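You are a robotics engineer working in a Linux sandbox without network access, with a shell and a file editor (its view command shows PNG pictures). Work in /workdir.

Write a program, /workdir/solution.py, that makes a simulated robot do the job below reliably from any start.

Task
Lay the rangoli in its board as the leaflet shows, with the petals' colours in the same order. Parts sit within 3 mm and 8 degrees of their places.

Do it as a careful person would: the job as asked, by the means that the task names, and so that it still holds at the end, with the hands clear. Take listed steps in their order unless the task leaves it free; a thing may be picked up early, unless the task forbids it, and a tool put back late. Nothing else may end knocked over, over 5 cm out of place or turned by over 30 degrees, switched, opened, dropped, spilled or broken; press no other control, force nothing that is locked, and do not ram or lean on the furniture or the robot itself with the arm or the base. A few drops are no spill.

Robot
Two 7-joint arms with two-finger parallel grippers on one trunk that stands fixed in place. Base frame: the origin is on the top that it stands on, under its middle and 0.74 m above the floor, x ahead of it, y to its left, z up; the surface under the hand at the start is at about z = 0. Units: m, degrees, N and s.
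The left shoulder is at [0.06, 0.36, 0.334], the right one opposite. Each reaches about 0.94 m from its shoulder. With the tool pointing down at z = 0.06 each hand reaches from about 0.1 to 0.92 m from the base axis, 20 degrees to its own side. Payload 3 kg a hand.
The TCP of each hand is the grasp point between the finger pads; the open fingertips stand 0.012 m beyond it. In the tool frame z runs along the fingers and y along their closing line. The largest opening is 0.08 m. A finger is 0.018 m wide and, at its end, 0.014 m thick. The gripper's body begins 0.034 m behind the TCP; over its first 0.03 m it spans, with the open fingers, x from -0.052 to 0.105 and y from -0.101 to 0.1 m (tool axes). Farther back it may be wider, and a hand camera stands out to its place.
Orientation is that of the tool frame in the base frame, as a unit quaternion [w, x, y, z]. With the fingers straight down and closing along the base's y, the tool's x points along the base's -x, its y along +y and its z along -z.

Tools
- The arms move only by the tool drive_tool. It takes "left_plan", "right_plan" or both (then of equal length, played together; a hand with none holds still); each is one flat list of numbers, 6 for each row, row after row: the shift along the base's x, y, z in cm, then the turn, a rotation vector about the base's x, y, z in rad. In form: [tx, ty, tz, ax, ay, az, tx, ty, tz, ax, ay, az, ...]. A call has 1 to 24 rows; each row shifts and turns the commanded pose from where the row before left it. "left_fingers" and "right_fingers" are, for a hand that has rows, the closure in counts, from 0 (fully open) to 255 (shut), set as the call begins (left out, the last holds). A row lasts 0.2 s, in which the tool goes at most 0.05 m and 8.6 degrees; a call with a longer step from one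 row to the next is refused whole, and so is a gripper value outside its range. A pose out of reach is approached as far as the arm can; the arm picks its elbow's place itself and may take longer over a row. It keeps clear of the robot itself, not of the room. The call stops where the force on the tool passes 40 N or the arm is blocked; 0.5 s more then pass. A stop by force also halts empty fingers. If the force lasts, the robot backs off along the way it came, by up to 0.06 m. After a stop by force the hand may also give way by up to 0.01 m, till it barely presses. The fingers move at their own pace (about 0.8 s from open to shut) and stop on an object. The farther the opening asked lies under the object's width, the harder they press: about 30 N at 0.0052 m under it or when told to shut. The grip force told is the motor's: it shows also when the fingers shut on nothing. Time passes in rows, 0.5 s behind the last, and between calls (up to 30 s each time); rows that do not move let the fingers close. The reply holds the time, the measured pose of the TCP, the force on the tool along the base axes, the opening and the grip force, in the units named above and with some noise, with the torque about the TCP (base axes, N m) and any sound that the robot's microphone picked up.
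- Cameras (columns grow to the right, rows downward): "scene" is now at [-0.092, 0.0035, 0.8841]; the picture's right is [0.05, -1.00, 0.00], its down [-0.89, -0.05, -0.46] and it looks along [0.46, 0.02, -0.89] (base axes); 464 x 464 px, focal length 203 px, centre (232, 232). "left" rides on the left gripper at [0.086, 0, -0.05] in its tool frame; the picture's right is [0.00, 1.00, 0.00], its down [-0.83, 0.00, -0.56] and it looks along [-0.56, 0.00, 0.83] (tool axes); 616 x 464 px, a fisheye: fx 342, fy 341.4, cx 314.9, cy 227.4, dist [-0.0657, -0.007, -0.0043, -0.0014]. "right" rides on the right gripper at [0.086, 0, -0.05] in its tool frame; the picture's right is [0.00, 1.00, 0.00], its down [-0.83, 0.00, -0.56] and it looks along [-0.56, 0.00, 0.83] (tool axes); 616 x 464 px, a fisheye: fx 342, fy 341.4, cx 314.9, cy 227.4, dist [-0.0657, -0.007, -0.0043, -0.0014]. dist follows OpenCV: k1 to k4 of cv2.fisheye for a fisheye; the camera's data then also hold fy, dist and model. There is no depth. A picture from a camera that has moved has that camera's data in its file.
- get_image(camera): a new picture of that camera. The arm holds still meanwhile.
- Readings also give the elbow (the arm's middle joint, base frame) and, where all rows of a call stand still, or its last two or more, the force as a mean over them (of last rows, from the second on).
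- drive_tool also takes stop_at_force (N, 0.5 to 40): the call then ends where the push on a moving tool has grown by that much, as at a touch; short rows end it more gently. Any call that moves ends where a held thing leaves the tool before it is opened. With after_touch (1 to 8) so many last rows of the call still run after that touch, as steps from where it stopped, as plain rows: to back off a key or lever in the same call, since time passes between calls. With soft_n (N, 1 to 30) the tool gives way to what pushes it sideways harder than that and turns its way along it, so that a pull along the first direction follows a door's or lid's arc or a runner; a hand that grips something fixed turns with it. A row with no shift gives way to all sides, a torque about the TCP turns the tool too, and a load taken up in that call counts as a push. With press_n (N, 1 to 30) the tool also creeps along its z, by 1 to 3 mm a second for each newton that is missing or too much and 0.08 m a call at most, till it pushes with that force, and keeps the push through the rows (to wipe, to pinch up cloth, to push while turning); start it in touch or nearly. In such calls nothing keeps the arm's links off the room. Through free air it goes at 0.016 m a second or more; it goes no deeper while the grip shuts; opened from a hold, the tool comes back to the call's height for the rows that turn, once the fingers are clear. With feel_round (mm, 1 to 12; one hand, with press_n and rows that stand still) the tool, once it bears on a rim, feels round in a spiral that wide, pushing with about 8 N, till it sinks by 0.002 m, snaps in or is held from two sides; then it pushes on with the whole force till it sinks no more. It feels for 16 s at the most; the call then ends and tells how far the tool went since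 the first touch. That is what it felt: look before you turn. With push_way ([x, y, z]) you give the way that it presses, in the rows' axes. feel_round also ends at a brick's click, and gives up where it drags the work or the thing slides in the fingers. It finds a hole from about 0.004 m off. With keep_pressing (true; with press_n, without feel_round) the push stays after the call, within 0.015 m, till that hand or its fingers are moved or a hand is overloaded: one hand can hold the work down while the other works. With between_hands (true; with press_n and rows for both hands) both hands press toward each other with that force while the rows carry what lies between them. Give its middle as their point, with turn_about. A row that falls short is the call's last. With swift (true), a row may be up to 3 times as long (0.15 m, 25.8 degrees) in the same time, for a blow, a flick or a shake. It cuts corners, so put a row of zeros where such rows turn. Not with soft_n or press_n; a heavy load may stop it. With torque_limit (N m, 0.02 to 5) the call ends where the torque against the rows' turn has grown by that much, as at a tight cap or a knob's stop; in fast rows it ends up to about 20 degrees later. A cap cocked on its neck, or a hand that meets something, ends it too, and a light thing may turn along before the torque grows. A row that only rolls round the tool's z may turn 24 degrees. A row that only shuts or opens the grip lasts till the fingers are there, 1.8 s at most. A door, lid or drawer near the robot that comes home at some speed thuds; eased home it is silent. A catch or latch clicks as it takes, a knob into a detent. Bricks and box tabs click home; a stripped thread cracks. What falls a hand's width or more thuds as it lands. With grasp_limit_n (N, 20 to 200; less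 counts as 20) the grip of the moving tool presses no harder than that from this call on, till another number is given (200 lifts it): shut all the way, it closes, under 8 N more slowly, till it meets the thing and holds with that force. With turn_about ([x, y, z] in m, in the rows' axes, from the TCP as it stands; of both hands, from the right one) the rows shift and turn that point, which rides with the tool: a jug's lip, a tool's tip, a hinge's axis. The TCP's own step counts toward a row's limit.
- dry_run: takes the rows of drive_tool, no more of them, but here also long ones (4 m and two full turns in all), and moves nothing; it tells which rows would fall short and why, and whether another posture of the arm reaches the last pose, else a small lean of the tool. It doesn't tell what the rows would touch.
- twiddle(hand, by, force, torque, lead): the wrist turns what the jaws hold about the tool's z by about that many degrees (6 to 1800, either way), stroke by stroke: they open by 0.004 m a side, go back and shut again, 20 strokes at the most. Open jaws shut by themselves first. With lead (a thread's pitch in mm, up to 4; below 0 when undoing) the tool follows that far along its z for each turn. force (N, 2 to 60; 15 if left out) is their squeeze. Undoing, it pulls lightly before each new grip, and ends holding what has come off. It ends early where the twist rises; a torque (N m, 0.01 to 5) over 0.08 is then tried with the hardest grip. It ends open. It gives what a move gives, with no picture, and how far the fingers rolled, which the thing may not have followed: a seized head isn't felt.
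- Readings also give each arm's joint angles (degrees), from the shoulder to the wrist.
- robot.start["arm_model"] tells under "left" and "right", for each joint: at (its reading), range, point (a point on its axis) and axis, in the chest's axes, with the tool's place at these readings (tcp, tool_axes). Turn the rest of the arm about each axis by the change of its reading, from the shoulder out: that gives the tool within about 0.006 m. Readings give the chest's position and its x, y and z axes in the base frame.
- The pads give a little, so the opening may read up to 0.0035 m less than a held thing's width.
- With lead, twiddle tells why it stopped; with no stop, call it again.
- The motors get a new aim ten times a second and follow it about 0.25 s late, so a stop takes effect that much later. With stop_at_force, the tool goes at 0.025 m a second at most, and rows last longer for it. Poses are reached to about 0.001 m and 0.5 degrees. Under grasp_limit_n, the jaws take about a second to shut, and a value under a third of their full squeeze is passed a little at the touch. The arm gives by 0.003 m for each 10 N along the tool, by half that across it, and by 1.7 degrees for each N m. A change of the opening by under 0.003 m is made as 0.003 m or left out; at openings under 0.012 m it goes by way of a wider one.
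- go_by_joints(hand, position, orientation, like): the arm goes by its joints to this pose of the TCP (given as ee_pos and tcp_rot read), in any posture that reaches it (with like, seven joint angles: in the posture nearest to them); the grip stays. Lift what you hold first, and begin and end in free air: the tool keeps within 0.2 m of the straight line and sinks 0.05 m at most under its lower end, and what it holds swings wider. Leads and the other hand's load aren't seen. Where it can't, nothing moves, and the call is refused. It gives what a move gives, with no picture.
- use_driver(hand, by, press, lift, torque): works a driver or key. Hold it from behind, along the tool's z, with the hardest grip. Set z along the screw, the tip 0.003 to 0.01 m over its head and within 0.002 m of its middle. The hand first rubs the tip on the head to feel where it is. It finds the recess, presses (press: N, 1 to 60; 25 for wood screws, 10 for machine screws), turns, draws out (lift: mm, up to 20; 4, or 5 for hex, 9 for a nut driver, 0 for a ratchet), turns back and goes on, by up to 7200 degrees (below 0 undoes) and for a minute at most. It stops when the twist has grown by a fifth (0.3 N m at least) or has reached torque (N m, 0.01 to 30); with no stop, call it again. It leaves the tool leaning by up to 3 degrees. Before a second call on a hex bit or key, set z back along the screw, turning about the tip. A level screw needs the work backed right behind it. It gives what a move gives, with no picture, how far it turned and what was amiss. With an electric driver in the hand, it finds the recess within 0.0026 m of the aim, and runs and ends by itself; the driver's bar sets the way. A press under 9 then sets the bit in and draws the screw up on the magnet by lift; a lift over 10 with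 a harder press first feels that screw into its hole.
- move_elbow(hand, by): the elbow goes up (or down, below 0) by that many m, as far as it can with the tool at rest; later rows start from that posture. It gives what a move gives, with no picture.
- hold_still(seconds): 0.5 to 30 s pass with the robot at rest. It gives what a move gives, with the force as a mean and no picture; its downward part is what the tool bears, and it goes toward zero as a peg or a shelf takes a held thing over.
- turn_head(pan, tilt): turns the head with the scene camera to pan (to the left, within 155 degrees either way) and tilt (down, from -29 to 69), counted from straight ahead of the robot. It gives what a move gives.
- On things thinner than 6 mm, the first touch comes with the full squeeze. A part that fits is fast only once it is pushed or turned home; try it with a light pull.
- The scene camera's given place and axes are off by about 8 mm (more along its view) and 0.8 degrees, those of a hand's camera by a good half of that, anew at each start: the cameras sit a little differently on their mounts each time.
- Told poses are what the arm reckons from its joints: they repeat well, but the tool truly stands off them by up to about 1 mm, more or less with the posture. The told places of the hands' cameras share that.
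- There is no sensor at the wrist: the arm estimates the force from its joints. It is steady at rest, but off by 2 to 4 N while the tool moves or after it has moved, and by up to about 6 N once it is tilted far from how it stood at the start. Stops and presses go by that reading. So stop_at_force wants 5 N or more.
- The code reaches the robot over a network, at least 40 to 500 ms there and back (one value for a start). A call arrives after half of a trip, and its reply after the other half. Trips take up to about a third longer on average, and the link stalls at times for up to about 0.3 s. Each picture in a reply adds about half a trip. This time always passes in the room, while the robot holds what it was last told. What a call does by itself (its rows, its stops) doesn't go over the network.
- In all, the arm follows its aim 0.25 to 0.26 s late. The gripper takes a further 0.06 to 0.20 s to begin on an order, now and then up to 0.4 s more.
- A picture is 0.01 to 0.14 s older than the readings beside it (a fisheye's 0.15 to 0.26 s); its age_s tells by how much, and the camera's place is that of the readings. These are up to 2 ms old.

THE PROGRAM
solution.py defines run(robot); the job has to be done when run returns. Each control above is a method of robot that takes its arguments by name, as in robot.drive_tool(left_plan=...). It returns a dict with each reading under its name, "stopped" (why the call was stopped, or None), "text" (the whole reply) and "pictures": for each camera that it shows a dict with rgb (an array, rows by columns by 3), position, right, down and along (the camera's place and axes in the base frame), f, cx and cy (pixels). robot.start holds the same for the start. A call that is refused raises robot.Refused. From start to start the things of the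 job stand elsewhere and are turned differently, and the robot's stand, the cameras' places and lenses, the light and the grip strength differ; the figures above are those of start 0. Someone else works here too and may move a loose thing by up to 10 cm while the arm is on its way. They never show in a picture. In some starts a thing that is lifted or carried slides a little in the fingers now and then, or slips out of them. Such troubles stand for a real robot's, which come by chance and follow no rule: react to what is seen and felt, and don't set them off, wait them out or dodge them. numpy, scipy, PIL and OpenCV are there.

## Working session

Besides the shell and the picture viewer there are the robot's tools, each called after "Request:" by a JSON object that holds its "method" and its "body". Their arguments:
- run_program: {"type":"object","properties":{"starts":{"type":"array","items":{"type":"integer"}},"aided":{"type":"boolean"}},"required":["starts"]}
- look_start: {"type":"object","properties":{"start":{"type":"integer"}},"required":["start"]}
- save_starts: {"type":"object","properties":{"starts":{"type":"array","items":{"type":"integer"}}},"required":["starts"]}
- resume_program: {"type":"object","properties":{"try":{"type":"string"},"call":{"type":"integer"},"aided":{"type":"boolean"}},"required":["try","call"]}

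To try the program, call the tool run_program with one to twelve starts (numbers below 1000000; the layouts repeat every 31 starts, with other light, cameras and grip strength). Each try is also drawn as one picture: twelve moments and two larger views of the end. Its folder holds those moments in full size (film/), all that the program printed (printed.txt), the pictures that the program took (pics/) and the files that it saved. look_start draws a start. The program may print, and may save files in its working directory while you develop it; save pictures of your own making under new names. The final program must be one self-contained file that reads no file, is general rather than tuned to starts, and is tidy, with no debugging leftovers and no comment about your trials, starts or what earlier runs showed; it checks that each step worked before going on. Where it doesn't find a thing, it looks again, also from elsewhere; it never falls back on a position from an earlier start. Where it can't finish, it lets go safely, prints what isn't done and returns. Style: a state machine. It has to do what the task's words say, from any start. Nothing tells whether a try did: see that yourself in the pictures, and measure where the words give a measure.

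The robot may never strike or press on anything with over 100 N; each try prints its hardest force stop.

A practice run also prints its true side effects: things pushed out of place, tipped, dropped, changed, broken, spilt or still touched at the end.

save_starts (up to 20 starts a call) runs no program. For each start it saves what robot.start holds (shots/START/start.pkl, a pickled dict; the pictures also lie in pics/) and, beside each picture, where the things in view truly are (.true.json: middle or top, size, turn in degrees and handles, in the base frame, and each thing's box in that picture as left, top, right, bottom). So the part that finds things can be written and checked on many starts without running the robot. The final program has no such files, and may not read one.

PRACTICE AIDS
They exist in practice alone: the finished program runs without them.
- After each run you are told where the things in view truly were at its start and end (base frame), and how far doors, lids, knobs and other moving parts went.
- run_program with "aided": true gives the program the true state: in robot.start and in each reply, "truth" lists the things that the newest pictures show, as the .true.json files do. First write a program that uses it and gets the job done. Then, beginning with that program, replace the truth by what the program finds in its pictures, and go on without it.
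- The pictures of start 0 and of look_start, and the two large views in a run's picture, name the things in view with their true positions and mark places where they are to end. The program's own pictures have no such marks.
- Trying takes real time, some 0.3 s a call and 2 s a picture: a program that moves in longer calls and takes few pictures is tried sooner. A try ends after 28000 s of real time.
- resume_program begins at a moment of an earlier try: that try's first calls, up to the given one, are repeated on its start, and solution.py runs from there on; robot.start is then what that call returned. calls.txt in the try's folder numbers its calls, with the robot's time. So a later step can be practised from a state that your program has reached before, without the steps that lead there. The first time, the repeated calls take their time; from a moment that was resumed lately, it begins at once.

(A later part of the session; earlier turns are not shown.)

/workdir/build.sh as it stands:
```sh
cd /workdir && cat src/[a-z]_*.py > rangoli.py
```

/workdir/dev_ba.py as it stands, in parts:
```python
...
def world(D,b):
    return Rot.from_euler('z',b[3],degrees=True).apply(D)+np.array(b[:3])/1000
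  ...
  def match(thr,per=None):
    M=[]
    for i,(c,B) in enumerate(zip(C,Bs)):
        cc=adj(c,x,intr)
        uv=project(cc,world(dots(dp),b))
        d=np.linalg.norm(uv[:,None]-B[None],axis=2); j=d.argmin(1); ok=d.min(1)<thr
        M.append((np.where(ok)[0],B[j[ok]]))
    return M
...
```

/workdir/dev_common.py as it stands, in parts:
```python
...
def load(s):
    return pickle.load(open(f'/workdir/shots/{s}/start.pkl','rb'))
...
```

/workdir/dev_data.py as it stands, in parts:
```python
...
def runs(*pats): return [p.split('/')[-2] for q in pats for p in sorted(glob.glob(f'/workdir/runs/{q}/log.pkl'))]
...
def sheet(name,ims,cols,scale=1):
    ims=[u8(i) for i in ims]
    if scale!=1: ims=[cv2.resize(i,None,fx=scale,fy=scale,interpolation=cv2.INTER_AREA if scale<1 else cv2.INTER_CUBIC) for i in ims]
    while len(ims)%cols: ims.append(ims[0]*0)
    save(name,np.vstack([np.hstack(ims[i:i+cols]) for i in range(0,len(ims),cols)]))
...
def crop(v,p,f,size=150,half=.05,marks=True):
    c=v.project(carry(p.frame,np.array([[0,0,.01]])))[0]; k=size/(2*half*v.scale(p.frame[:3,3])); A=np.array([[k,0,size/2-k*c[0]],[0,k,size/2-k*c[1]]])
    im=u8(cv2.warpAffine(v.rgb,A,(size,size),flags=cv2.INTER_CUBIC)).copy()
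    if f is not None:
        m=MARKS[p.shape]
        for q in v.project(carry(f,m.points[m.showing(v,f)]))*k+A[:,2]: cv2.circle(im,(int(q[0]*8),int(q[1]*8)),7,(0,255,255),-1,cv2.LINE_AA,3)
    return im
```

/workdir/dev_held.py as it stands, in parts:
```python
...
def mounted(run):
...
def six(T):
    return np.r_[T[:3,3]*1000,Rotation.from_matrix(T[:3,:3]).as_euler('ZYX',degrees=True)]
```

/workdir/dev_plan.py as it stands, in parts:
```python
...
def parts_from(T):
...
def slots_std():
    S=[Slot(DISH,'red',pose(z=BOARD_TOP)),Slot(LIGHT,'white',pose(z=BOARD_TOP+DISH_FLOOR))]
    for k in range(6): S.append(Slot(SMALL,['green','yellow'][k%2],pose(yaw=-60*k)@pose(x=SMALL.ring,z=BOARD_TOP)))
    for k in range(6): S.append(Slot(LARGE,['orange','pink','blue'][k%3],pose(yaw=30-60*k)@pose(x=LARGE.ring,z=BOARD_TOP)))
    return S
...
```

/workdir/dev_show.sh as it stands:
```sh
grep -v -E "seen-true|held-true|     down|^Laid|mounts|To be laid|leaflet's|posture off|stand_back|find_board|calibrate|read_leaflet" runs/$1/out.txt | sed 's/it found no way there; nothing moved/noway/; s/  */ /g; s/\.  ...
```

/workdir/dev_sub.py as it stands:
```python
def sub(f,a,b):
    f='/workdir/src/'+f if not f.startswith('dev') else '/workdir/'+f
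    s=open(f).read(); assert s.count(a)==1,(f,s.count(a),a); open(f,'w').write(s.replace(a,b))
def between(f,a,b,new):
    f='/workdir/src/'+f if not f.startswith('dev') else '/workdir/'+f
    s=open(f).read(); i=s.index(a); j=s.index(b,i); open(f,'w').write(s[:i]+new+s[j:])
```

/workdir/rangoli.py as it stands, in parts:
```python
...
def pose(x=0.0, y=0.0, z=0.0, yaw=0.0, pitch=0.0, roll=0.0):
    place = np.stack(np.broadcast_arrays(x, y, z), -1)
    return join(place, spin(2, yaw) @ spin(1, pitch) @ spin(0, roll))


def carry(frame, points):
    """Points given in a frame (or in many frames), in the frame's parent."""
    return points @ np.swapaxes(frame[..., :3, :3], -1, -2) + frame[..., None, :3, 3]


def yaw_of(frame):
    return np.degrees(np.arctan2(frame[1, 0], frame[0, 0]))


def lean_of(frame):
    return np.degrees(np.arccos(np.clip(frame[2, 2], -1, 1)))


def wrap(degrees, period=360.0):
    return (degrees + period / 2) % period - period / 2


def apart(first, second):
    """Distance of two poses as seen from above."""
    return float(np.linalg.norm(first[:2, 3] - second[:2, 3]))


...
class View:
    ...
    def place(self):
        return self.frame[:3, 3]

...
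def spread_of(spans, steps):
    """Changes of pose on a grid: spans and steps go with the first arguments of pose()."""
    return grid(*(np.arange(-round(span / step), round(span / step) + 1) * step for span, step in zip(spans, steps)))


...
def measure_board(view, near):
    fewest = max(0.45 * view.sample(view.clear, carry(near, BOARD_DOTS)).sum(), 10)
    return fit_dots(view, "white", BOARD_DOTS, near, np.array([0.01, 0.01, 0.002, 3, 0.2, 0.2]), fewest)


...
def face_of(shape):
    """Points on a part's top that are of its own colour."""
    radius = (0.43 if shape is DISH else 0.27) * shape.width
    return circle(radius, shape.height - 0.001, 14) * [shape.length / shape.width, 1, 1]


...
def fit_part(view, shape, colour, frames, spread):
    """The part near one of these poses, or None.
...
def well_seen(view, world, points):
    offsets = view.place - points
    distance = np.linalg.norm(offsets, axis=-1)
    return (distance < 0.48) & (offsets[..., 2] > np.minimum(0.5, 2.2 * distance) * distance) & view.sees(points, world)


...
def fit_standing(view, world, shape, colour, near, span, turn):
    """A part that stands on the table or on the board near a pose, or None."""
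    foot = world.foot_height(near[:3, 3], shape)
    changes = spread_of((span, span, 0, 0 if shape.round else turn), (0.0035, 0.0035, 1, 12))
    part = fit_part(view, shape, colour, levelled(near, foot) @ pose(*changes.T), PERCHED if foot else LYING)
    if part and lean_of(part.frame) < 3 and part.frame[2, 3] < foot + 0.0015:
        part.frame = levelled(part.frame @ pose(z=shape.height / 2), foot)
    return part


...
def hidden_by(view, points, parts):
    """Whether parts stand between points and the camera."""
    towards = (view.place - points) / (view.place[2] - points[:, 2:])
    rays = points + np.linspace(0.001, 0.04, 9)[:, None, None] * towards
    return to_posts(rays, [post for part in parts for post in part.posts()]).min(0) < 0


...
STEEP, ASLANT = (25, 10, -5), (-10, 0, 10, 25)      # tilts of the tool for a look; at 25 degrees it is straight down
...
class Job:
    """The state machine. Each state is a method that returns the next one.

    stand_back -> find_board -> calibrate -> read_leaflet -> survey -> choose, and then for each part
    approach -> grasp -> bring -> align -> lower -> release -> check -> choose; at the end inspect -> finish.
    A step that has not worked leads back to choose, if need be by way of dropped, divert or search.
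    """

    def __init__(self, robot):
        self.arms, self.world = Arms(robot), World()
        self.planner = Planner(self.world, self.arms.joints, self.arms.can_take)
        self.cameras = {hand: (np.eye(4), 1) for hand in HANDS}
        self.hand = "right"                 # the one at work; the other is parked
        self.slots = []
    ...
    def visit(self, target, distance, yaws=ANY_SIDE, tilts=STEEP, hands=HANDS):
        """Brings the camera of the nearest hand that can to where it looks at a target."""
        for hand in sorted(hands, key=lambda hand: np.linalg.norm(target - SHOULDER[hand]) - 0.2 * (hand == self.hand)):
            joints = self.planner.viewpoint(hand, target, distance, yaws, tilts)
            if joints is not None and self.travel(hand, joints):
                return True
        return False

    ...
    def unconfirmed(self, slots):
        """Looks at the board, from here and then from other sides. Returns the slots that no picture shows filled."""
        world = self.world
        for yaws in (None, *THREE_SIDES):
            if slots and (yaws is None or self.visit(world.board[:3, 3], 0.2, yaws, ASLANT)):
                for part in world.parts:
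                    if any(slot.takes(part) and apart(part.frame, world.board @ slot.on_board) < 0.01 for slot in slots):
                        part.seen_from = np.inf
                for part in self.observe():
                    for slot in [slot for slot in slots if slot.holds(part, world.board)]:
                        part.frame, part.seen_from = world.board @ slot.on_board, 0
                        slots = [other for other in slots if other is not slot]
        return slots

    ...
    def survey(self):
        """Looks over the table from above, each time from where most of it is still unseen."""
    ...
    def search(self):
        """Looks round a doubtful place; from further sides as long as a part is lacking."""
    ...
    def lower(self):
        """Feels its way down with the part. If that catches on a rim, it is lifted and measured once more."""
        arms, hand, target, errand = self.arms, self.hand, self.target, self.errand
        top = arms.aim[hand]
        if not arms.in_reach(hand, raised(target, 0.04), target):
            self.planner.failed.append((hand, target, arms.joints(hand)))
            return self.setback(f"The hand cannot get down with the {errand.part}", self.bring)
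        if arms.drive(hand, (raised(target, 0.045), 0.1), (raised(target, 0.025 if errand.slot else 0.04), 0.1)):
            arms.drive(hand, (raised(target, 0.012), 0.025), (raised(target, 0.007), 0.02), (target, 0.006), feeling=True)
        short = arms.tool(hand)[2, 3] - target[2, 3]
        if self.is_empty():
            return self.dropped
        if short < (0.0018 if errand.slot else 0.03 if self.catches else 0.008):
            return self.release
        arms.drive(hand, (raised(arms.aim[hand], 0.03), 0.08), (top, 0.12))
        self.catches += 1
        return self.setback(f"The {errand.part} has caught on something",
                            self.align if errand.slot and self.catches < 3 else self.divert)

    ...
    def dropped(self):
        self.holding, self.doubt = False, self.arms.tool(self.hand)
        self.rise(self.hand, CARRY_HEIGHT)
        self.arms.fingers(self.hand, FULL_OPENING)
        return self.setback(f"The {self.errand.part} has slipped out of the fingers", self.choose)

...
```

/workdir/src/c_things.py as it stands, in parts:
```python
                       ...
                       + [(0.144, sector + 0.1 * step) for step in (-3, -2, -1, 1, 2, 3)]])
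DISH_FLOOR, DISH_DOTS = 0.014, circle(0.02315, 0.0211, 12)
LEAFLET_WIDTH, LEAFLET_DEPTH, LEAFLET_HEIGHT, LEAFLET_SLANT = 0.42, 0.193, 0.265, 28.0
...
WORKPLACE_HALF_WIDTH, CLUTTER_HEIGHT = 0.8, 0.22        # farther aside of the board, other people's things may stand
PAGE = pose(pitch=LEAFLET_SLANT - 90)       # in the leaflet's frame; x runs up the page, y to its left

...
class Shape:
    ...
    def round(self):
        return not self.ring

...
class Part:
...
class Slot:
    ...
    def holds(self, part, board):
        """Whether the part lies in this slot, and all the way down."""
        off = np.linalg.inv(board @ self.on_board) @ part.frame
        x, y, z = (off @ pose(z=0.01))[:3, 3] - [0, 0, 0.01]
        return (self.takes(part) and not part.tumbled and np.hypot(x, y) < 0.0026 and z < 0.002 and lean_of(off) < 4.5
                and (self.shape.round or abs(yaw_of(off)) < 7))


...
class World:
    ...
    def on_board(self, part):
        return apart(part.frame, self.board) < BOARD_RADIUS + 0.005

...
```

```bash
cd /workdir; for s in 0 8 3; do echo == $s; sh dev_show.sh 024_start$s 170 | grep -v -E "^\[[0-9]+\] [0-9]+s (dropped|search)$|has slipped|set aside|^ width" | sed 's/ petal//g; s/ degrees//; s/\[ *-\?[0-9]* -\?[0-9]* -\?[0-9]* -\?[0-9]* -\?[0-9]* -\?[0-9]* -\?[0-9]*\.\]//'; done
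```

```text
== 0
[25] 46s survey
 mug [0.675 0.486 0.081] bare 269 parts 14
[55] 132s red lamp dish [ 0.343 -0.407] left -> red lamp dish in the middle tilt 15 
[69] 168s white tea light [ 0.512 -0.305] right -> white tea light in the middle tilt 0 
[88] 202s yellow small [ 0.617 -0.347] right -> yellow small at 60 tilt 0 
[103] 229s yellow small [ 0.431 -0.265] right -> yellow small at 180 tilt 0 
[118] 255s yellow small [ 0.438 -0.358] right -> yellow small at -60 tilt 0 
[132] 278s green small [ 0.156 -0.157] left -> green small at 0 tilt 0 
DROP green small r=0.040
 TRUE [('small green', [0.388, -0.101, 0.033], 42)] FIT []
[150] 309s green small [ 0.39 -0.112] left -> [ 0.157 -0.135] tilt 0 
The green small is not where it was
 TRUE [('small green', [0.388, -0.101, 0.033], 42)] FIT [('green small', [0.385, -0.102, 0.031], 15)]
[156] 325s green small [ 0.387 -0.102] left -> [ 0.157 -0.135] tilt 28 
The fingers have not got hold of the green small
 TRUE [('small green', [0.386, -0.108, 0.031], 18)] FIT [('green small', [0.382, -0.102, 0.033], 19)]
[168] 353s green small [ 0.385 -0.103] left -> [ 0.157 -0.135] tilt 15 
The green small has to be taken in another way
[170] 364s white tea light [ 0.341 -0.072] left -> [ 0.157 -0.135] tilt 0 
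The white tea light is not where it was
 TRUE [('small green', [0.386, -0.108, 0.031], 18)] FIT [('green small', [0.387, -0.109, 0.029], 11)]
[175] 382s green small [ 0.388 -0.107] left -> [ 0.157 -0.135] tilt 0 
The green small has to be taken in another way
[177] 391s green small [ 0.387 -0.109] left -> [ 0.157 -0.135] tilt 0 
[190] 412s green small [ 0.154 -0.132] left -> green small at -120 tilt 0 
[204] 432s green small [ 0.337 -0.264] left -> green small at 120 tilt 0 
DROP green small r=0.104
 TRUE [('small green', [0.374, 0.045, 0.028], 90)] FIT []
[224] 469s examine
 TRUE [('small green', [0.374, 0.045, 0.028], 90)] FIT []
[230] 485s green small [0.368 0.042] left -> green small at 120 tilt 0 
The green small is not where it was
 TRUE [('small green', [0.374, 0.045, 0.028], 90)] FIT []
[240] 510s examine
 TRUE [('small green', [0.374, 0.045, 0.028], 90)] FIT []
[246] 525s green small [0.368 0.041] right -> green small at 120 tilt 0 
The green small is not where it was
 TRUE [('small green', [0.374, 0.045, 0.028], 90)] FIT []
[259] 555s examine
The green small has tumbled
 TRUE [('small green', [0.374, 0.045, 0.028], 90)] FIT [('green small', [0.372, 0.045, 0.028], 97)]
[265] 572s green small [0.362 0.048] left -> [0.417 0.145] tilt 28  RIGHTING w42 z38 tilt2 45 lean 97>24
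[282] 603s green small [0.417 0.142] left -> green small at 120 tilt 0 
[296] 626s green small [ 0.36 -0.324] left -> green small at 0 tilt 0 
[312] 652s blue large [0.465 0.237] left -> blue large at -90 tilt 0 
[327] 678s orange large [0.603 0.323] left -> orange large at -150 tilt 0 
[344] 706s orange large [0.486 0.345] left -> orange large at 30 tilt 0 
DROP orange large r=0.047
 TRUE [('large orange', [0.356, 0.01, 0.037], 125)] FIT []
[365] 748s examine
The orange large has tumbled
 TRUE [('large orange', [0.356, 0.01, 0.037], 125)] FIT [('orange large', [0.356, 0.01, 0.04], 123)]
 TRUE [('large orange', [0.356, 0.01, 0.037], 125)] FIT [('orange large', [0.356, 0.01, 0.04], 123)]
[383] 809s orange large [0.348 0.014] left -> [0.417 0.165] tilt 28  RIGHTING w64 z55 tilt2 55 lean 123>41
 STOPPED drive_tool stopped in row 3 (left hand): the held thing left the tool; the commanded p
 TRUE [('large orange', [0.36, 0.022, 0.035], 133)] FIT []
[399] 835s examine
The orange large has tumbled
 TRUE [('large orange', [0.36, 0.022, 0.035], 133)] FIT [('orange large', [0.359, 0.022, 0.038], 132)]
 TRUE [('large orange', [0.36, 0.022, 0.035], 133)] FIT [('orange large', [0.359, 0.022, 0.038], 132)]
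[417] 884s orange large [0.352 0.025] left -> [0.417 0.165] tilt 28  RIGHTING w60 z44 tilt2 55 lean 132>49
 STOPPED drive_tool stopped in row 10 (left hand): the force on the tool changed by as much as 
The orange large has caught on something
[428] 903s divert
 STOPPED drive_tool stopped in row 10 (left hand): the force on the tool changed by as much as 
[440] 920s orange large [0.407 0.29 ] left -> orange large at 30 tilt 0 
[456] 942s blue large [0.337 0.205] right -> blue large at 90 tilt 0 
DROP blue large r=0.140
 TRUE [('large blue', [0.545, -0.009, 0.01], 180)] FIT []
[479] 976s examine
The blue large has tumbled
 TRUE [('large blue', [0.545, -0.009, 0.01], 180)] FIT [('blue large', [0.545, -0.009, 0.011], 179)]
[485] 991s blue large [ 0.545 -0.009] right -> [ 0.457 -0.275] tilt 15  RIGHTING w67 z25 tilt2 55 lean 179>111
 TRUE [('large blue', [0.454, -0.278, 0.017], 90)] FIT []
[507] 1027s examine
The blue large has tumbled
 TRUE [('large blue', [0.454, -0.278, 0.017], 90)] FIT [('blue large', [0.454, -0.278, 0.018], 93)]
[513] 1044s blue large [ 0.464 -0.278] left -> [0.417 0.165] tilt 28  RIGHTING w67 z18 tilt2 45 lean 93>20
[533] 1075s blue large [0.419 0.161] left -> blue large at 90 tilt 0 
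[547] 1099s pink large [0.197 0.228] right -> pink large at -30 tilt 0 
[564] 1125s pink large [0.289 0.357] right -> pink large at 150 tilt 0 
[578] 1147s inspect
The blue large at -90 is not seen to lie right
[586] 1159s finish
The rangoli is laid
clock 1292.6 calls 589 setbacks 18 1162s
== 8
[25] 48s survey
 mug [0.625 0.435 0.081] bare 211 parts 14
[52] 121s red lamp dish [ 0.394 -0.575] right -> red lamp dish in the middle tilt 15 
 REFUSED go_by_joints right [ 0.231 -0.141 0.1 ]  noway
 REFUSED go_by_joints right [ 0.231 -0.141 0.1 ]  noway
 REFUSED go_by_joints right [ 0.231 -0.141 0.1 ]  noway
 REFUSED go_by_joints right [ 0.231 -0.141 0.1 ]  noway
 REFUSED go_by_joints right [ 0.231 -0.141 0.1 ]  noway
 REFUSED go_by_joints right [ 0.231 -0.141 0.1 ]  noway
 REFUSED go_by_joints right [ 0.231 -0.141 0.1 ]  noway
 REFUSED go_by_joints right [ 0.231 -0.141 0.1 ]  noway
 REFUSED go_by_joints right [ 0.231 -0.141 0.1 ]  noway
 REFUSED go_by_joints right [ 0.231 -0.141 0.1 ]  noway
[90] 182s white tea light [ 0.289 -0.359] left -> white tea light in the middle tilt 0 
DROP white tea light r=0.058
[111] 221s white tea light [ 0.319 -0.187] left -> white tea light in the middle tilt 0 
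[130] 250s yellow small [ 0.451 -0.301] left -> yellow small at -60 tilt 0 
[144] 270s yellow small [ 0.393 -0.349] left -> yellow small at 60 tilt 0 
DROP yellow small r=0.093
 TRUE [('small yellow', [0.268, -0.165, 0.031], 154)] FIT []
[168] 303s examine
The yellow small has tumbled
 TRUE [('small yellow', [0.268, -0.165, 0.031], 154)] FIT [('yellow small', [0.268, -0.164, 0.033], 152)]
[174] 330s yellow small [ 0.271 -0.16 ] left -> [0.323 0.053] tilt 28  RIGHTING w30 z39 tilt2 45 lean 152>91
 TRUE [('small yellow', [0.333, 0.079, 0.011], 90)] FIT []
[200] 375s examine
The yellow small has tumbled
 TRUE [('small yellow', [0.333, 0.079, 0.011], 90)] FIT [('yellow small', [0.335, 0.079, 0.011], 92)]
[206] 395s yellow small [0.343 0.074] right -> [0.323 0.053] tilt 15  RIGHTING w42 z15 tilt2 45 lean 92>32
[224] 424s yellow small [0.327 0.059] left -> yellow small at 180 tilt 0 
[241] 451s green small [ 0.519 -0.442] right -> green small at 120 tilt 15 
The green small is not where it was
[246] 463s yellow small [ 0.277 -0.491] right -> [0.323 0.053] tilt 0 
 REFUSED go_by_joints right [ 0.493 -0.238 0.084]  noway
[262] 487s yellow small [0.323 0.054] left -> yellow small at 60 tilt 0 
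[289] 530s green small [ 0.604 -0.406] right -> [ 0.423 -0.187] tilt 0 
[306] 556s green small [ 0.424 -0.185] left -> green small at 0 tilt 0 
DROP green small r=0.215
[325] 582s green small [0.297 0.069] left -> green small at 0 tilt 0 
[339] 606s green small [ 0.225 -0.401] left -> [ 0.403 -0.027] tilt 24 
[354] 631s green small [ 0.403 -0.026] left -> green small at -120 tilt 0 
[369] 663s green small [ 0.057 -0.504] right -> [0.323 0.053] tilt 15 
 REFUSED go_by_joints right [ 0.476 -0.293 0.067]  noway
[390] 697s green small [0.323 0.053] left -> green small at 120 tilt 0 
[416] 727s pink large [0.426 0.055] left -> pink large at -30 tilt 0 
[430] 748s orange large [0.474 0.141] left -> orange large at 30 tilt 0 
DROP orange large r=0.136
 TRUE [('large orange', [0.33, -0.182, 0.032], 13)] FIT [('orange large', [0.328, -0.184, 0.026], 7)]
[443] 775s orange large [ 0.329 -0.183] left -> [ 0.403 -0.247] tilt 0 
[456] 795s orange large [ 0.404 -0.244] left -> orange large at 30 tilt 0 
[470] 812s blue large [0.278 0.14 ] right -> blue large at 90 tilt 0 
[487] 836s pink large [0.264 0.244] right -> pink large at 150 tilt 0 
[501] 856s orange large [0.127 0.109] left -> orange large at -150 tilt 0 
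The orange large has to be taken in another way
[507] 864s orange large [0.128 0.109] left -> orange large at -150 tilt 15 
 REFUSED go_by_joints left [ 0.177 -0.11 0.361]  noway
 REFUSED go_by_joints left [ 0.225 -0.074 0.251]  noway
[534] 896s blue large [0.193 0.266] right -> [0.363 0.053] tilt 0 
The blue large has to be taken in another way
[544] 908s blue large [0.194 0.265] right -> [0.363 0.053] tilt 0 
[558] 925s blue large [0.363 0.053] left -> blue large at -90 tilt 0 
[577] 950s inspect
[583] 962s finish
The rangoli is laid
clock 1054.1 calls 586 setbacks 15 964s
== 3
[25] 47s survey
 mug [0.677 0.384 0.081] bare 232 parts 14
[48] 106s red lamp dish [ 0.472 -0.387] right -> red lamp dish in the middle tilt 0 
DROP red lamp dish r=0.028
[63] 132s red lamp dish [ 0.361 -0.13 ] left -> red lamp dish in the middle tilt 1 
[80] 163s white tea light [ 0.497 -0.514] right -> white tea light in the middle tilt 0 
DROP white tea light r=0.280
 TRUE [('tea light', [0.314, 0.154, 0.013], 137)] FIT []
[107] 207s examine
The white tea light has tumbled
 TRUE [('tea light', [0.314, 0.154, 0.013], 137)] FIT [('white tea light', [0.316, 0.153, 0.017], 123)]
[113] 226s white tea light [0.322 0.159] right -> [0.323 0.17 ] tilt 28  RIGHTING w36 z17 tilt2 45 lean 123>50
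[132] 263s white tea light [0.332 0.191] right -> white tea light in the middle tilt 0 
[151] 290s green small [ 0.434 -0.551] right -> green small at 0 tilt 0 
 SLID [-0.5 0.8 -0.4] [ 6.9 0.6 -0.1]
[165] 311s yellow small [ 0.407 -0.457] right -> yellow small at 60 tilt 0 
 STOPPED go_by_joints stopped (right hand): the held thing left the tool; the commanded pose is n
 TRUE [('small yellow', [0.374, -0.213, 0.033], 180)] FIT []
[183] 337s examine
The yellow small has tumbled
 TRUE [('small yellow', [0.374, -0.213, 0.033], 180)] FIT [('yellow small', [0.373, -0.212, 0.034], 179)]
[191] 363s yellow small [ 0.373 -0.213] left -> [0.403 0.07 ] tilt 28  RIGHTING w24 z40 tilt2 55 lean 179>97
 TRUE [('small yellow', [0.346, 0.031, 0.011], 90)] FIT []
[216] 406s examine
The yellow small has tumbled
 TRUE [('small yellow', [0.346, 0.031, 0.011], 90)] FIT [('yellow small', [0.347, 0.03, 0.011], 91)]
[222] 425s yellow small [0.354 0.023] left -> [0.363 0.17 ] tilt 15  RIGHTING w42 z15 tilt2 55 lean 91>21
[238] 451s yellow small [0.366 0.169] left -> yellow small at 180 tilt 0 
DROP yellow small r=0.094
[254] 471s yellow small [ 0.303 -0.194] left -> yellow small at 180 tilt 4 
The yellow small has slid in the fingers
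 SLID [ 1.3 -0.4 -7.5] [ 0.3 11.4 0.8]
[266] 486s divert
 STOPPED drive_tool stopped in row 10 (left hand): the force on the tool changed by as much as 
[275] 498s yellow small [0.4 0.072] left -> yellow small at 180 tilt 0 
[289] 516s yellow small [ 0.219 -0.357] left -> yellow small at -60 tilt 0 
DROP yellow small r=0.123
 TRUE [('small yellow', [0.399, -0.205, 0.035], 72)] FIT []
[315] 550s examine
The yellow small has tumbled
 TRUE [('small yellow', [0.399, -0.205, 0.035], 72)] FIT [('yellow small', [0.4, -0.205, 0.037], 68)]
[321] 568s yellow small [ 0.39 -0.207] right -> [ 0.403 -0.37 ] tilt 45  RIGHTING w43 z49 tilt2 15 lean 68>8
 STOPPED drive_tool stopped in row 3 (right hand): the held thing left the tool; the commanded 
 TRUE [('small yellow', [0.403, -0.207, 0.034], 90)] FIT []
[337] 595s examine
The yellow small has tumbled
 TRUE [('small yellow', [0.403, -0.207, 0.034], 90)] FIT [('yellow small', [0.403, -0.207, 0.035], 89)]
[343] 617s yellow small [ 0.394 -0.21 ] left -> [0.403 0.07 ] tilt 15  RIGHTING w22 z52 tilt2 0 lean 89>89
 STOPPED drive_tool stopped in row 14 (left hand): the force on the tool changed by as much as 
 TRUE [('small yellow', [0.414, 0.07, 0.011], 90)] FIT []
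[368] 664s examine
The yellow small has tumbled
 TRUE [('small yellow', [0.414, 0.07, 0.011], 90)] FIT [('yellow small', [0.414, 0.07, 0.011], 91)]
[374] 686s yellow small [0.404 0.069] left -> [0.403 0.07 ] tilt 15  RIGHTING w42 z15 tilt2 45 lean 91>31
[388] 714s yellow small [0.407 0.066] left -> yellow small at 60 tilt 0 
 STOPPED drive_tool stopped in row 11 (left hand): the force on the tool changed by as much as 
[403] 737s green small [ 0.318 -0.592] right -> green small at 120 tilt 0 
[419] 759s yellow small [ 0.323 -0.419] right -> yellow small at -60 tilt 0 
 REFUSED go_by_joints right [ 0.362 -0.204 0.1 ]  noway
 REFUSED go_by_joints right [ 0.446 -0.355 0.09 ]  noway
 SLID [-0.3 -0.7 -0.5] [-6.5 1.7 -0 ]
 STOPPED drive_tool stopped in row 11 (right hand): the force on the tool changed by as much as
[439] 796s green small [ 0.245 -0.488] right -> [0.203 0.01 ] tilt 0 
 REFUSED go_by_joints right [ 0.441 -0.275 0.086]  noway
 STOPPED drive_tool stopped in row 14 (right hand): the force on the tool changed by as much as
[457] 821s green small [0.203 0.009] left -> green small at -120 tilt 0 
 SLID [-0 0.1 -0.2] [-5.8 0.8 0.6]
[475] 843s pink large [0.502 0.076] left -> pink large at 150 tilt 0 
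[489] 860s blue large [0.29 0.061] left -> blue large at 90 tilt 0 
[503] 878s pink large [0.529 0.174] left -> pink large at -30 tilt 0 
 SLID [ 0 0.2 -0.7] [-1.6 3.7 -0.4]
[519] 900s orange large [0.143 0.146] right -> orange large at 30 tilt 0 
[537] 924s orange large [0.397 0.324] left -> orange large at -150 tilt 0 
[554] 950s blue large [0.244 0.338] right -> [0.363 0.11 ] tilt 0 
[571] 971s blue large [0.364 0.11 ] left -> blue large at -90 tilt 0 
[589] 994s inspect
[593] 1000s finish
The rangoli is laid
clock 1109.5 calls 596 setbacks 15 1003s
```

```bash
cd /workdir; grep -A8 "^\[89\]" runs/024_start12/out.txt; cat > dev_a.py <<'E'
from dev_held import *
w,V=mounted('024_start12'); ims=[]
P=Part(SMALL,'yellow',pose(.342,-.042,.017,-91))
for v in V:
    if v.i>=97 and v.hand and np.linalg.norm(v.place-P.frame[:3,3])<.22 and well_seen(v,w,P.frame[:3,3][None])[0] and len(ims)<18:
        b=measure_board(v,w.board)
        if b is None: continue
        v.frame=w.board@np.linalg.inv(b)@v.frame
        p=fit_part(v,SMALL,'yellow',P.frame@pose(*spread_of((.007,.007,0,24),(.0035,.0035,1,12)).T),PERCHED)
        if p: print(v.i,v.tag,six(np.linalg.inv(P.frame)@p.frame).round(1),round(p.sureness,2),round(p.seen_from,2))
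        ims.append(crop(v,P,p and p.frame,200,.035))
sheet('t.png',ims,6)
E
python3 dev_a.py; grep -h "truly\|middle" runs/024_start12/printed.txt | head -2
```

```text
[89] 193s yellow small petal [ 0.283 -0.193] left -> yellow small petal at -60 degrees tilt 0 [ 67.  31.   1. 117.  -1.  32. -61.]
     seen-true [1.2 0.6 0. ] -0.5
     held-true [0.5 1.4 0.6] -0.1 lean 0.2 target-nominal [ 0.3  0.5 -0. ]
     down [0.1 0.3 1.4] [-2.0, 4.2, 5.4]
Laid: the yellow small petal at -60 degrees
[107] 229s yellow small petal [ 0.123 -0.163] left -> yellow small petal at 60 degrees tilt 0 [ 82.  24.   1. 131.  -1.  25.   6.]
     seen-true [1.2 0.5 0. ] -0.4
DROP yellow small petal r=0.227
[120] 249s dropped
103 check [ 1.3 -0.3  1.9 -0.  -7.  -0.4] 1.0 0.16
105 check [ 0.7  0.4  1.6  0.4 -5.2  0.8] 0.98 0.19
107 check [ 0.1 -0.8  0.9 -2.1 -3.7  0.9] 1.0 0.18
226 align [ 0.5 -0.2  2.7 -0.3 -5.4 -0. ] 1.0 0.14
232 check [ 0.6 -0.1  2.7 -0.1 -5.8 -0.1] 1.0 0.14
297 align [ 0.8 -0.4  2.3  0.3 -6.5 -0.4] 1.0 0.16
303 check [ 0.7 -0.3  2.2  0.4 -6.2 -0.2] 1.0 0.15
340 align [ 1.   0.   2.3 -0.  -6.8  0.6] 1.0 0.15
346 check [ 0.8 -0.2  2.3  0.2 -6.5 -0.1] 1.0 0.15
404 align [ 0.6 -0.1  2.3  0.2 -6.  -0.3] 1.0 0.17
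410 check [ 0.6 -0.   2.3  0.3 -5.9 -0.2] 1.0 0.17
423 align [ 0.7 -0.1  2.7  0.2 -6.2  0.1] 1.0 0.14
429 check [ 0.9  0.   2.7  0.1 -6.6  0.4] 0.98 0.14
498 check [-2.  -2.4 -0.6 -1.9 -4.9  0.2] 0.96 0.19
500 inspect [ 0.4 -0.1  2.3  0.  -5.2  0.1] 1.0 0.19
502 inspect [-0.8  0.7 -0.   2.  -3.2 -0.2] 0.98 0.16
```

View /workdir/pics/t.png

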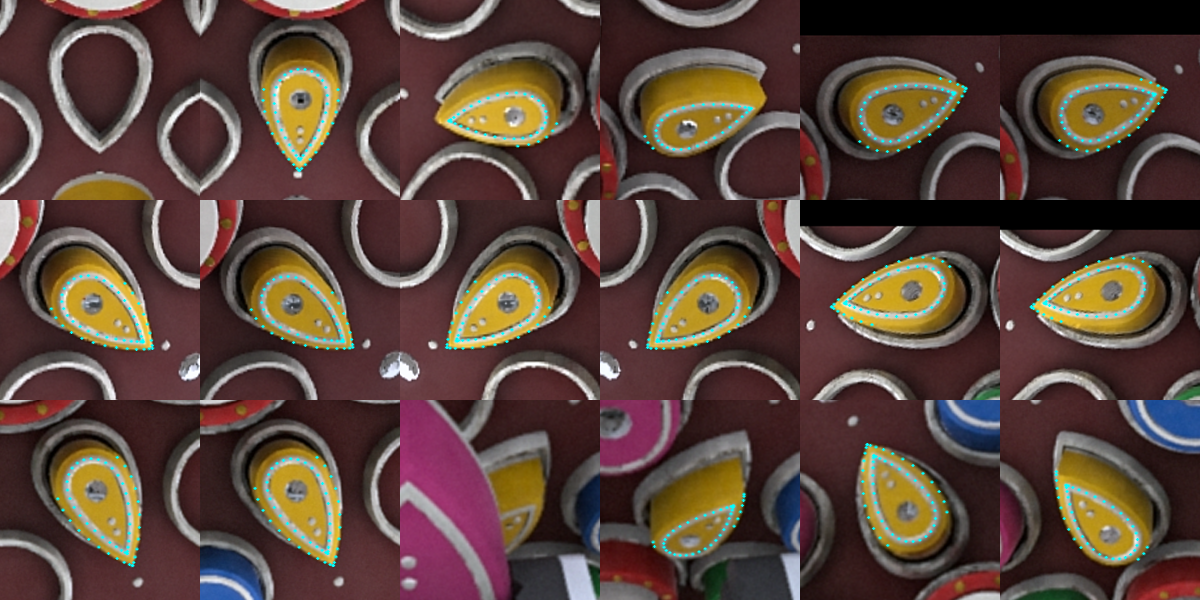

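```bash
cd /workdir; cat > dev_chk.py <<'E'
"""fits of laid parts in check/inspect views of aided runs -> /tmp/chk_RUN.pkl"""
from dev_held import *
S=slots_std()
for run in runs(*sys.argv[1:]):
    w,V=mounted(run); out=[]
    for k,v in enumerate(V):
        if v.tag not in('check','inspect') or not v.truth or apart(v.tool,w.board)>.3: continue
        tb=[t for t in v.truth if 'board' in t['name']]
        if not tb: continue
        B=pose(*tb[0]['centre'][:2],0,yaw=wrap(tb[0]['yaw'],60))
        b=measure_board(v,B)
        if b is None: continue
        v.frame=B@np.linalg.inv(b)@v.frame; w.board=B
        T=[t for t in v.truth if any(x in t['name'] for x in('petal','dish','light'))]; P=parts_from(T)
        for t,p in zip(T,P):
            q=min((q for q in S if q.shape is p.shape),key=lambda q:apart(B@q.on_board,p.frame)); F=B@q.on_board
            if apart(F,p.frame)>.004 or p.frame[2,3]>F[2,3]+.005: continue
            face=carry(F,face_of(p.shape))+[0,0,.003]; others=[o for o in P if o is not p]
            if (p.shape is DISH and any(apart(o.frame,F)<.01 for o in others)) or (well_seen(v,w,face)&~hidden_by(v,face,others)).mean()<.7: continue
            f=fit_part(v,p.shape,p.colour,F@pose(*spread_of((.007,.007,0,0 if p.shape.round else 24),(.0035,.0035,1,12)).T),PERCHED)
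            out.append((run,v.i,v.tag,p.shape.name,p.colour,round(yaw_of(q.on_board)),t.get('tilt',0),None if not f else six(np.linalg.inv(F)@f.frame@pose(z=.01))-[0,0,10,0,0,0],f and f.sureness,carry(np.linalg.inv(F),v.place[None])[0],apart(v.tool,F)))
    pickle.dump(out,open(f'/tmp/chk_{run}.pkl','wb')); print(run,len(out),flush=True)
E
(OMP_NUM_THREADS=1 python3 dev_chk.py '024*' > /tmp/o1 2>&1 & OMP_NUM_THREADS=1 python3 dev_chk.py '023*' '021*' > /tmp/o2 2>&1; wait); cat /tmp/o1 /tmp/o2 | tr '\n' ' '
cat > dev_a.py <<'E'
import pickle,glob,numpy as np
np.set_printoptions(precision=1,suppress=True,linewidth=200)
D=[r for f in glob.glob('/tmp/chk_*.pkl') for r in pickle.load(open(f,'rb'))]
print('tilted',sorted({(r[0],r[3],r[5],r[6]) for r in D if r[6]>1}))
for name in('lamp dish','tea light','small petal','large petal'):
  for lab,sel in(('own',lambda r:r[10]<.008),('other',lambda r:r[10]>=.008)):
    R=[r for r in D if r[3]==name and r[6]<=1 and sel(r)]; X=np.array([r[7] for r in R if r[7] is not None])
    if not len(X): continue
    lean=np.hypot(X[:,4],X[:,5])
    print(name,lab,len(R),'nofit',len(R)-len(X),'mean',X.mean(0),'sd',X.std(0),'lean',np.percentile(lean,(50,90,99,100)),'z',np.percentile(X[:,2],(50,90,99,100)),'xy',np.percentile(np.hypot(X[:,0],X[:,1]),(50,90,99,100)))
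E
python3 dev_a.py
```

```text
024_start0 105 024_start12 97 024_start2 73 024_start20 107 024_start3 81 024_start5 101 024_start7 103 024_start8 91 023_start0 18 023_start10 87 023_start14 79 023_start2 42 tilted [('024_start12', 'small petal', -120, 6), ('024_start20', 'small petal', 0, 22)]
lamp dish own 11 nofit 0 mean [ 0.   0.  -0.3 -0.2  0.  -0.2] sd [0.5 0.3 0.2 0.4 0.2 0.2] lean [0.3 0.5 0.7 0.7] z [-0.3 -0.2 -0.1 -0.1] xy [0.5 0.7 1.3 1.3]
tea light own 21 nofit 0 mean [ 0.4 -0.3  0.4 -0.1 -0.2  0.1] sd [0.6 0.5 0.7 0.1 0.5 0.3] lean [0.4 0.9 1.1 1.1] z [0.2 1.5 1.6 1.6] xy [0.8 1.4 1.8 1.8]
tea light other 123 nofit 0 mean [ 0.4 -0.2  0.9 -0.   0.3  0.2] sd [0.6 0.7 0.5 0.5 0.7 0.7] lean [0.8 1.7 2.2 2.5] z [0.8 1.5 1.9 2.1] xy [0.8 1.7 2.  2. ]
small petal own 78 nofit 0 mean [-0.2 -0.  -0.1 -0.   0.1 -0. ] sd [0.4 0.3 0.2 0.3 0.5 0.4] lean [0.5 0.9 1.6 1.7] z [-0.1  0.1  0.3  0.6] xy [0.5 1.  1.1 1.2]
small petal other 476 nofit 0 mean [-0.1  0.   0.1 -0.  -0.3  0. ] sd [0.5 0.4 0.2 0.7 0.6 0.6] lean [0.8 1.4 1.9 2.2] z [0.1 0.4 0.8 1. ] xy [0.5 1.  1.3 1.5]
large petal own 5 nofit 0 mean [-0.3  0.2 -0.4  0.1  0.4  0.2] sd [0.1 0.4 0.2 0.1 0.4 0.6] lean [0.6 1.2 1.3 1.3] z [-0.4 -0.2 -0.2 -0.2] xy [0.5 0.6 0.7 0.7]
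large petal other 255 nofit 0 mean [-0.   0.  -0.2  0.1 -0.1 -0. ] sd [0.6 0.5 0.4 0.6 0.6 0.6] lean [0.7 1.4 2.2 3.4] z [-0.2  0.4  0.8  0.9] xy [0.6 1.1 1.6 1.9]bash:  8333 Killed                     OMP_NUM_THREADS=1 python3 dev_chk.py '023*' '021*' > /tmp/o2 2>&1
```

```bash
cd /workdir; cat > dev_e.py <<'E'
from dev_sub import *
f='i_job.py'
sub(f,'''            if slots and (yaws is None or self.visit(world.board[:3, 3], 0.2, yaws, ASLANT)):''','''            if slots and (yaws is None or self.visit(carry(world.board, 0.6 * slots[0].on_board[:3, 3])[0], 0.2, yaws, ASLANT)):''')
sub('c_things.py','lean_of(off) < 4.5','lean_of(off) < LEVEL')
sub('c_things.py','PAGE = pose(','LEVEL = 2.8                                 # a part that seems to lean no more than this stands flat\nPAGE = pose(')
sub('g_parts.py','lean_of(part.frame) < 3 and','lean_of(part.frame) < LEVEL and')
E
python3 dev_e.py; sh build.sh; python3 -c "
from rangoli import *
print(carry(pose(1,2,3),np.array([.1,.2,.3])))"
cat runs/02[1-4]*/out.txt | grep -c "^Laid"; cat runs/02[1-4]*/out.txt | grep "has caught" | sort | uniq -c; cat > dev_a.py <<'E'
import re,glob,numpy as np
np.set_printoptions(precision=1,suppress=True,linewidth=200)
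rows={}
for f in glob.glob('runs/02[0-4]*/out.txt'):
    cur=None
    for l in open(f):
        m=re.match(r'\[\d+\] \d+s \w+ (\w+ \w+) \[.*-> (\S)',l)
        if m: cur=m[1] if m[2]!='[' else None
        if 'divert' in l: cur=None
        if l.startswith('     down') and cur:
            z=float(l.split('[')[1].split(']')[0].split()[2]); rows.setdefault(cur,[]).append(z)
for k,v in rows.items(): print(k,len(v),np.histogram(v,[-9,0,.3,.6,.9,1.2,1.5,1.8,2.5,9])[0])
E
python3 dev_a.py
```

```text
[[1.1 2.2 3.3]]
262
      1 The blue large petal has caught on something
      4 The green small petal has caught on something
      4 The orange large petal has caught on something
      2 The pink large petal has caught on something
      1 The red lamp dish has caught on something
      1 The white tea light has caught on something
      3 The yellow small petal has caught on something
lamp dish 18 [ 2 10  4  1  0  0  0  0  0]
tea light 19 [1 0 8 7 2 0 0 0 0]
small petal 110 [21 52 25  6  1  1  0  0  0]
large petal 93 [19 44 20  5  4  0  0  0  0]
```

```bash
cd /workdir; cat > dev_e.py <<'E'
from dev_sub import *
f='i_job.py'
sub(f,'short < (0.0018 if','short < (0.0013 if')
sub('c_things.py','DISH_FLOOR, DISH_DOTS = 0.014,','DISH_FLOOR, DISH_DOTS = 0.0143,')
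sub(f,'leads back to choose, if need be by way of dropped, divert or search.','leads back to choose, if need be by way of divert or dropped. For a part that is\n    lacking, choose leads to search, examine or survey.')
E
python3 dev_e.py; sh build.sh; sed -n 125,200p src/f_board.py; python3 - <<'E'
import ast,re,collections
s=open('/workdir/rangoli.py').read(); t=ast.parse(s); words=collections.Counter(re.findall(r'\w+',s))
names=set()
for n in ast.walk(t):
    if isinstance(n,(ast.FunctionDef,ast.ClassDef)): names.add(n.name)
    if isinstance(n,ast.Name) and isinstance(n.ctx,ast.Store): names.add(n.id)
    if isinstance(n,ast.arg): names.add(n.arg)
    if isinstance(n,ast.Attribute) and isinstance(n.ctx,ast.Store): names.add(n.attr)
    if isinstance(n,ast.alias): names.add(n.asname or n.name)
print('once',[n for n in names if words[n]<2])
for fn in ast.walk(t):
    if isinstance(fn,ast.FunctionDef):
        st={n.id for n in ast.walk(fn) if isinstance(n,ast.Name) and isinstance(n.ctx,ast.Store)}|{a.arg for a in fn.args.args}
        ld={n.id for n in ast.walk(fn) if isinstance(n,ast.Name) and isinstance(n.ctx,ast.Load)}
        if st-ld-{'_','self'}: print(fn.name,st-ld-{'_','self'})
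print([(i+1,len(l)) for i,l in enumerate(s.split('\n')) if len(l)>122], len(s.split('\n')))
E
```

```text
        board = None if board is None else step(view, board)
    return None if board is None else board @ pose(yaw=-60 * round((yaw_of(board) - yaw_of(near)) / 60))


def calibrate(views, board):
    """How a hand's camera really sits on its mount, from views of the board out of different directions."""
    spread = np.array([0.005, 0.005, 0.005, 0.5, 0.5, 0.5, 0.02, 0.02, 0.0001, 5])
    board = levelled(board)
    sightings = [(view, *sight_dots(view, "white", BOARD_DOTS, seen)) for view, seen in views]

    def residuals(change):
        mount, place = pose(*(change * spread)[:6]), board @ pose(*(change * spread)[6:])
        return np.concatenate([(view.project(carry(place, dots), view.told @ mount) - pixels).ravel()
                               for view, dots, pixels in sightings] + [change])

    change = least_squares(residuals, np.zeros(10), loss="soft_l1").x * spread
    return pose(*change[:6]), board @ pose(*change[6:])


def spot_leaflet(view, near, spans):
    """The leaflet by its six round pictures, or None."""
    page = grid(np.linspace(0.012, 0.252, 13), np.linspace(-0.2, 0.2, 21), [0])
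    inside = np.clip(0.5 + (PANELS[:, 2] - np.linalg.norm(page[:, None, :2] - PANELS[:, :2], axis=-1)) / 0.008, 0, 1)
    leaflet, score = best_match(view, view.rgb[..., 1].copy(), carry(PAGE, page), 1 - inside @ (1 - PANELS[:, 3]),
                                near, spans, (0.02, 0.02, 1, 8))
    return leaflet if score > 0.6 else None


def read_design(view, leaflet):
    """The slots with the colours that the leaflet's view from above gives them, or None where it is unclear.

    What is up on the page lies along the board's first large pocket.
    """
    middle, radius = leaflet @ PAGE @ pose(*PANELS[-1, :2]), PANELS[-1, 2]
    disc = np.vstack([circle(0.93 * radius, 0, 32), circle(1.07 * radius, 0, 32)])
    frames = middle @ pose(*spread_of((0.012, 0.012, 0.006), (0.001, 0.001, 0.003)).T)
    brightness = view.sample(view.paint("white"), carry(frames, disc))
    middle = frames[(brightness[:, 32:] - brightness[:, :32]).sum(1).argmax()]
    slots = [Slot(DISH, "red", pose(z=BOARD_TOP)), Slot(LIGHT, "white", pose(z=BOARD_TOP + DISH_FLOOR))]
    for shape, first in ((SMALL, 0), (LARGE, 30)):
        patch = grid(np.linspace(-0.3, 0.1, 7) * shape.length, np.linspace(-0.3, 0.3, 7) * shape.width, [0])
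        for turn in range(first, 360, 60):
            on_board = pose(yaw=turn) @ pose(x=shape.ring, z=BOARD_TOP)
            points = carry(middle, carry(pose(yaw=-30) @ levelled(on_board), patch) * radius / BOARD_RADIUS)
            rgb = view.sample(view.rgb, points)
            ranking = sorted((np.percentile(purity(rgb, name), 75), name) for name in HUES if name != "red")
            (second, _), (best, colour) = ranking[-2:]
            if best < max(0.1, 1.3 * second) or not view.sample(view.clear, points).all():
                return None
            slots.append(Slot(shape, colour, on_board))
    return slots


def colour_gains(views):
    """Gains that make the board's white rims neutral in a camera's pictures."""
    ring = circle(0.0295, RIM_TOP, 24)
    white = np.median([view.sample(view.raw, carry(board, ring)) for view, board in views], axis=1).sum(0)
    return white.mean() / white
once ['LAYING_ORDER']
[(760, 125), (811, 127), (960, 124), (1145, 129), (1176, 127), (1189, 125), (1344, 127), (1350, 131), (1384, 123), (1416, 130), (1694, 128), (1899, 123)] 2079
```

```bash
cd /workdir; awk 'length>120 {print FILENAME": "FNR": "$0}' src/*.py; cat build.sh
```

```text
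src/c_things.py: 99:     return (to_posts(posts[:, :3] * [1, 1, -1], [post for other in others for post in other.posts()]) - posts[:, 2]).min()
src/e_planner.py: 271:         choices = [(grip, *righted(part.shape, grip, tilt)) for grip in self.righting_grips(part) for tilt in RIGHTING_TILTS]
src/e_planner.py: 322:                 if tool[0, 3] > -0.05 and abs(tool[1, 3]) < 0.8 and self.world.hand_gap(tool, hand_balls(FULL_OPENING)) > 0.02:
src/f_board.py: 53:     board, score = best_match(view, redness, np.vstack([inner, outer]), np.r_[np.ones(len(inner)), np.zeros(len(outer))],
src/f_board.py: 63:                             for shape, first, a, b, count in ((SMALL, 0, 0.021, 0.0156, 8), (LARGE, 30, 0.0335, 0.0247, 12))
src/g_parts.py: 66:             frames = frames[np.linalg.norm(carry(frames, marks.points) - carry(frames[0], marks.points), axis=-1).max(1) > 0.006]
src/g_parts.py: 97:     axis, scale = view.project(carry(frame, FLAME + grid([0], [0], np.linspace(-0.0033, 0.0077, 6)))), view.scale(frame[:3, 3])
src/g_parts.py: 110:     return sight_dots(view, "yellow", turned[view.sample(view.paint("yellow"), carry(frame, turned)).sum(1).argmax()], frame)
src/g_parts.py: 265:             known = [part for part in world.parts if part in seen or part.seen_from < 0.8 * np.linalg.norm(place - view.place)]
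src/g_parts.py: 266:             if hidden_by(view, place[None], [part for part in known if shape is not LIGHT or part.shape is not DISH])[0]:
src/g_parts.py: 271:                 same = [part for part in world.parts if part.shape is shape and apart(part.frame, fresh.frame) < 0.8 * shape.width]
src/g_tumbled.py: 10:     """A part's surface in patches about its middle. For each colour: their places, and their normals times their areas."""
src/g_tumbled.py: 32:     """An image that is above 0 where a colour shows apart from the known parts, and below 0 where it surely does not."""
src/g_tumbled.py: 42:         has_colour = colour in ("white", part.colour, *{DISH: ("yellow", "orange"), LIGHT: ("yellow",)}.get(part.shape, ("red",)))
src/i_job.py: 129:             if slots and (yaws is None or self.visit(carry(world.board, 0.6 * slots[0].on_board[:3, 3])[0], 0.2, yaws, ASLANT)):
src/i_job.py: 131:                     if any(slot.takes(part) and apart(part.frame, world.board @ slot.on_board) < 0.01 for slot in slots):
src/i_job.py: 168:         return [slot for slot in self.slots if sum(map(slot.takes, self.world.parts)) < sum(map(slot.takes, self.slots))]
src/i_job.py: 334:         tasks = [([part], due if len(strays) < 2 else []) for part in sorted(strays, key=lambda part: -part.posts()[0, 3])]
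src/i_job.py: 438:             arms.drive(hand, (raised(target, 0.012), 0.025), (raised(target, 0.007), 0.02), (target, 0.006), feeling=True)
cd /workdir && cat src/[a-z]_*.py > rangoli.py
```

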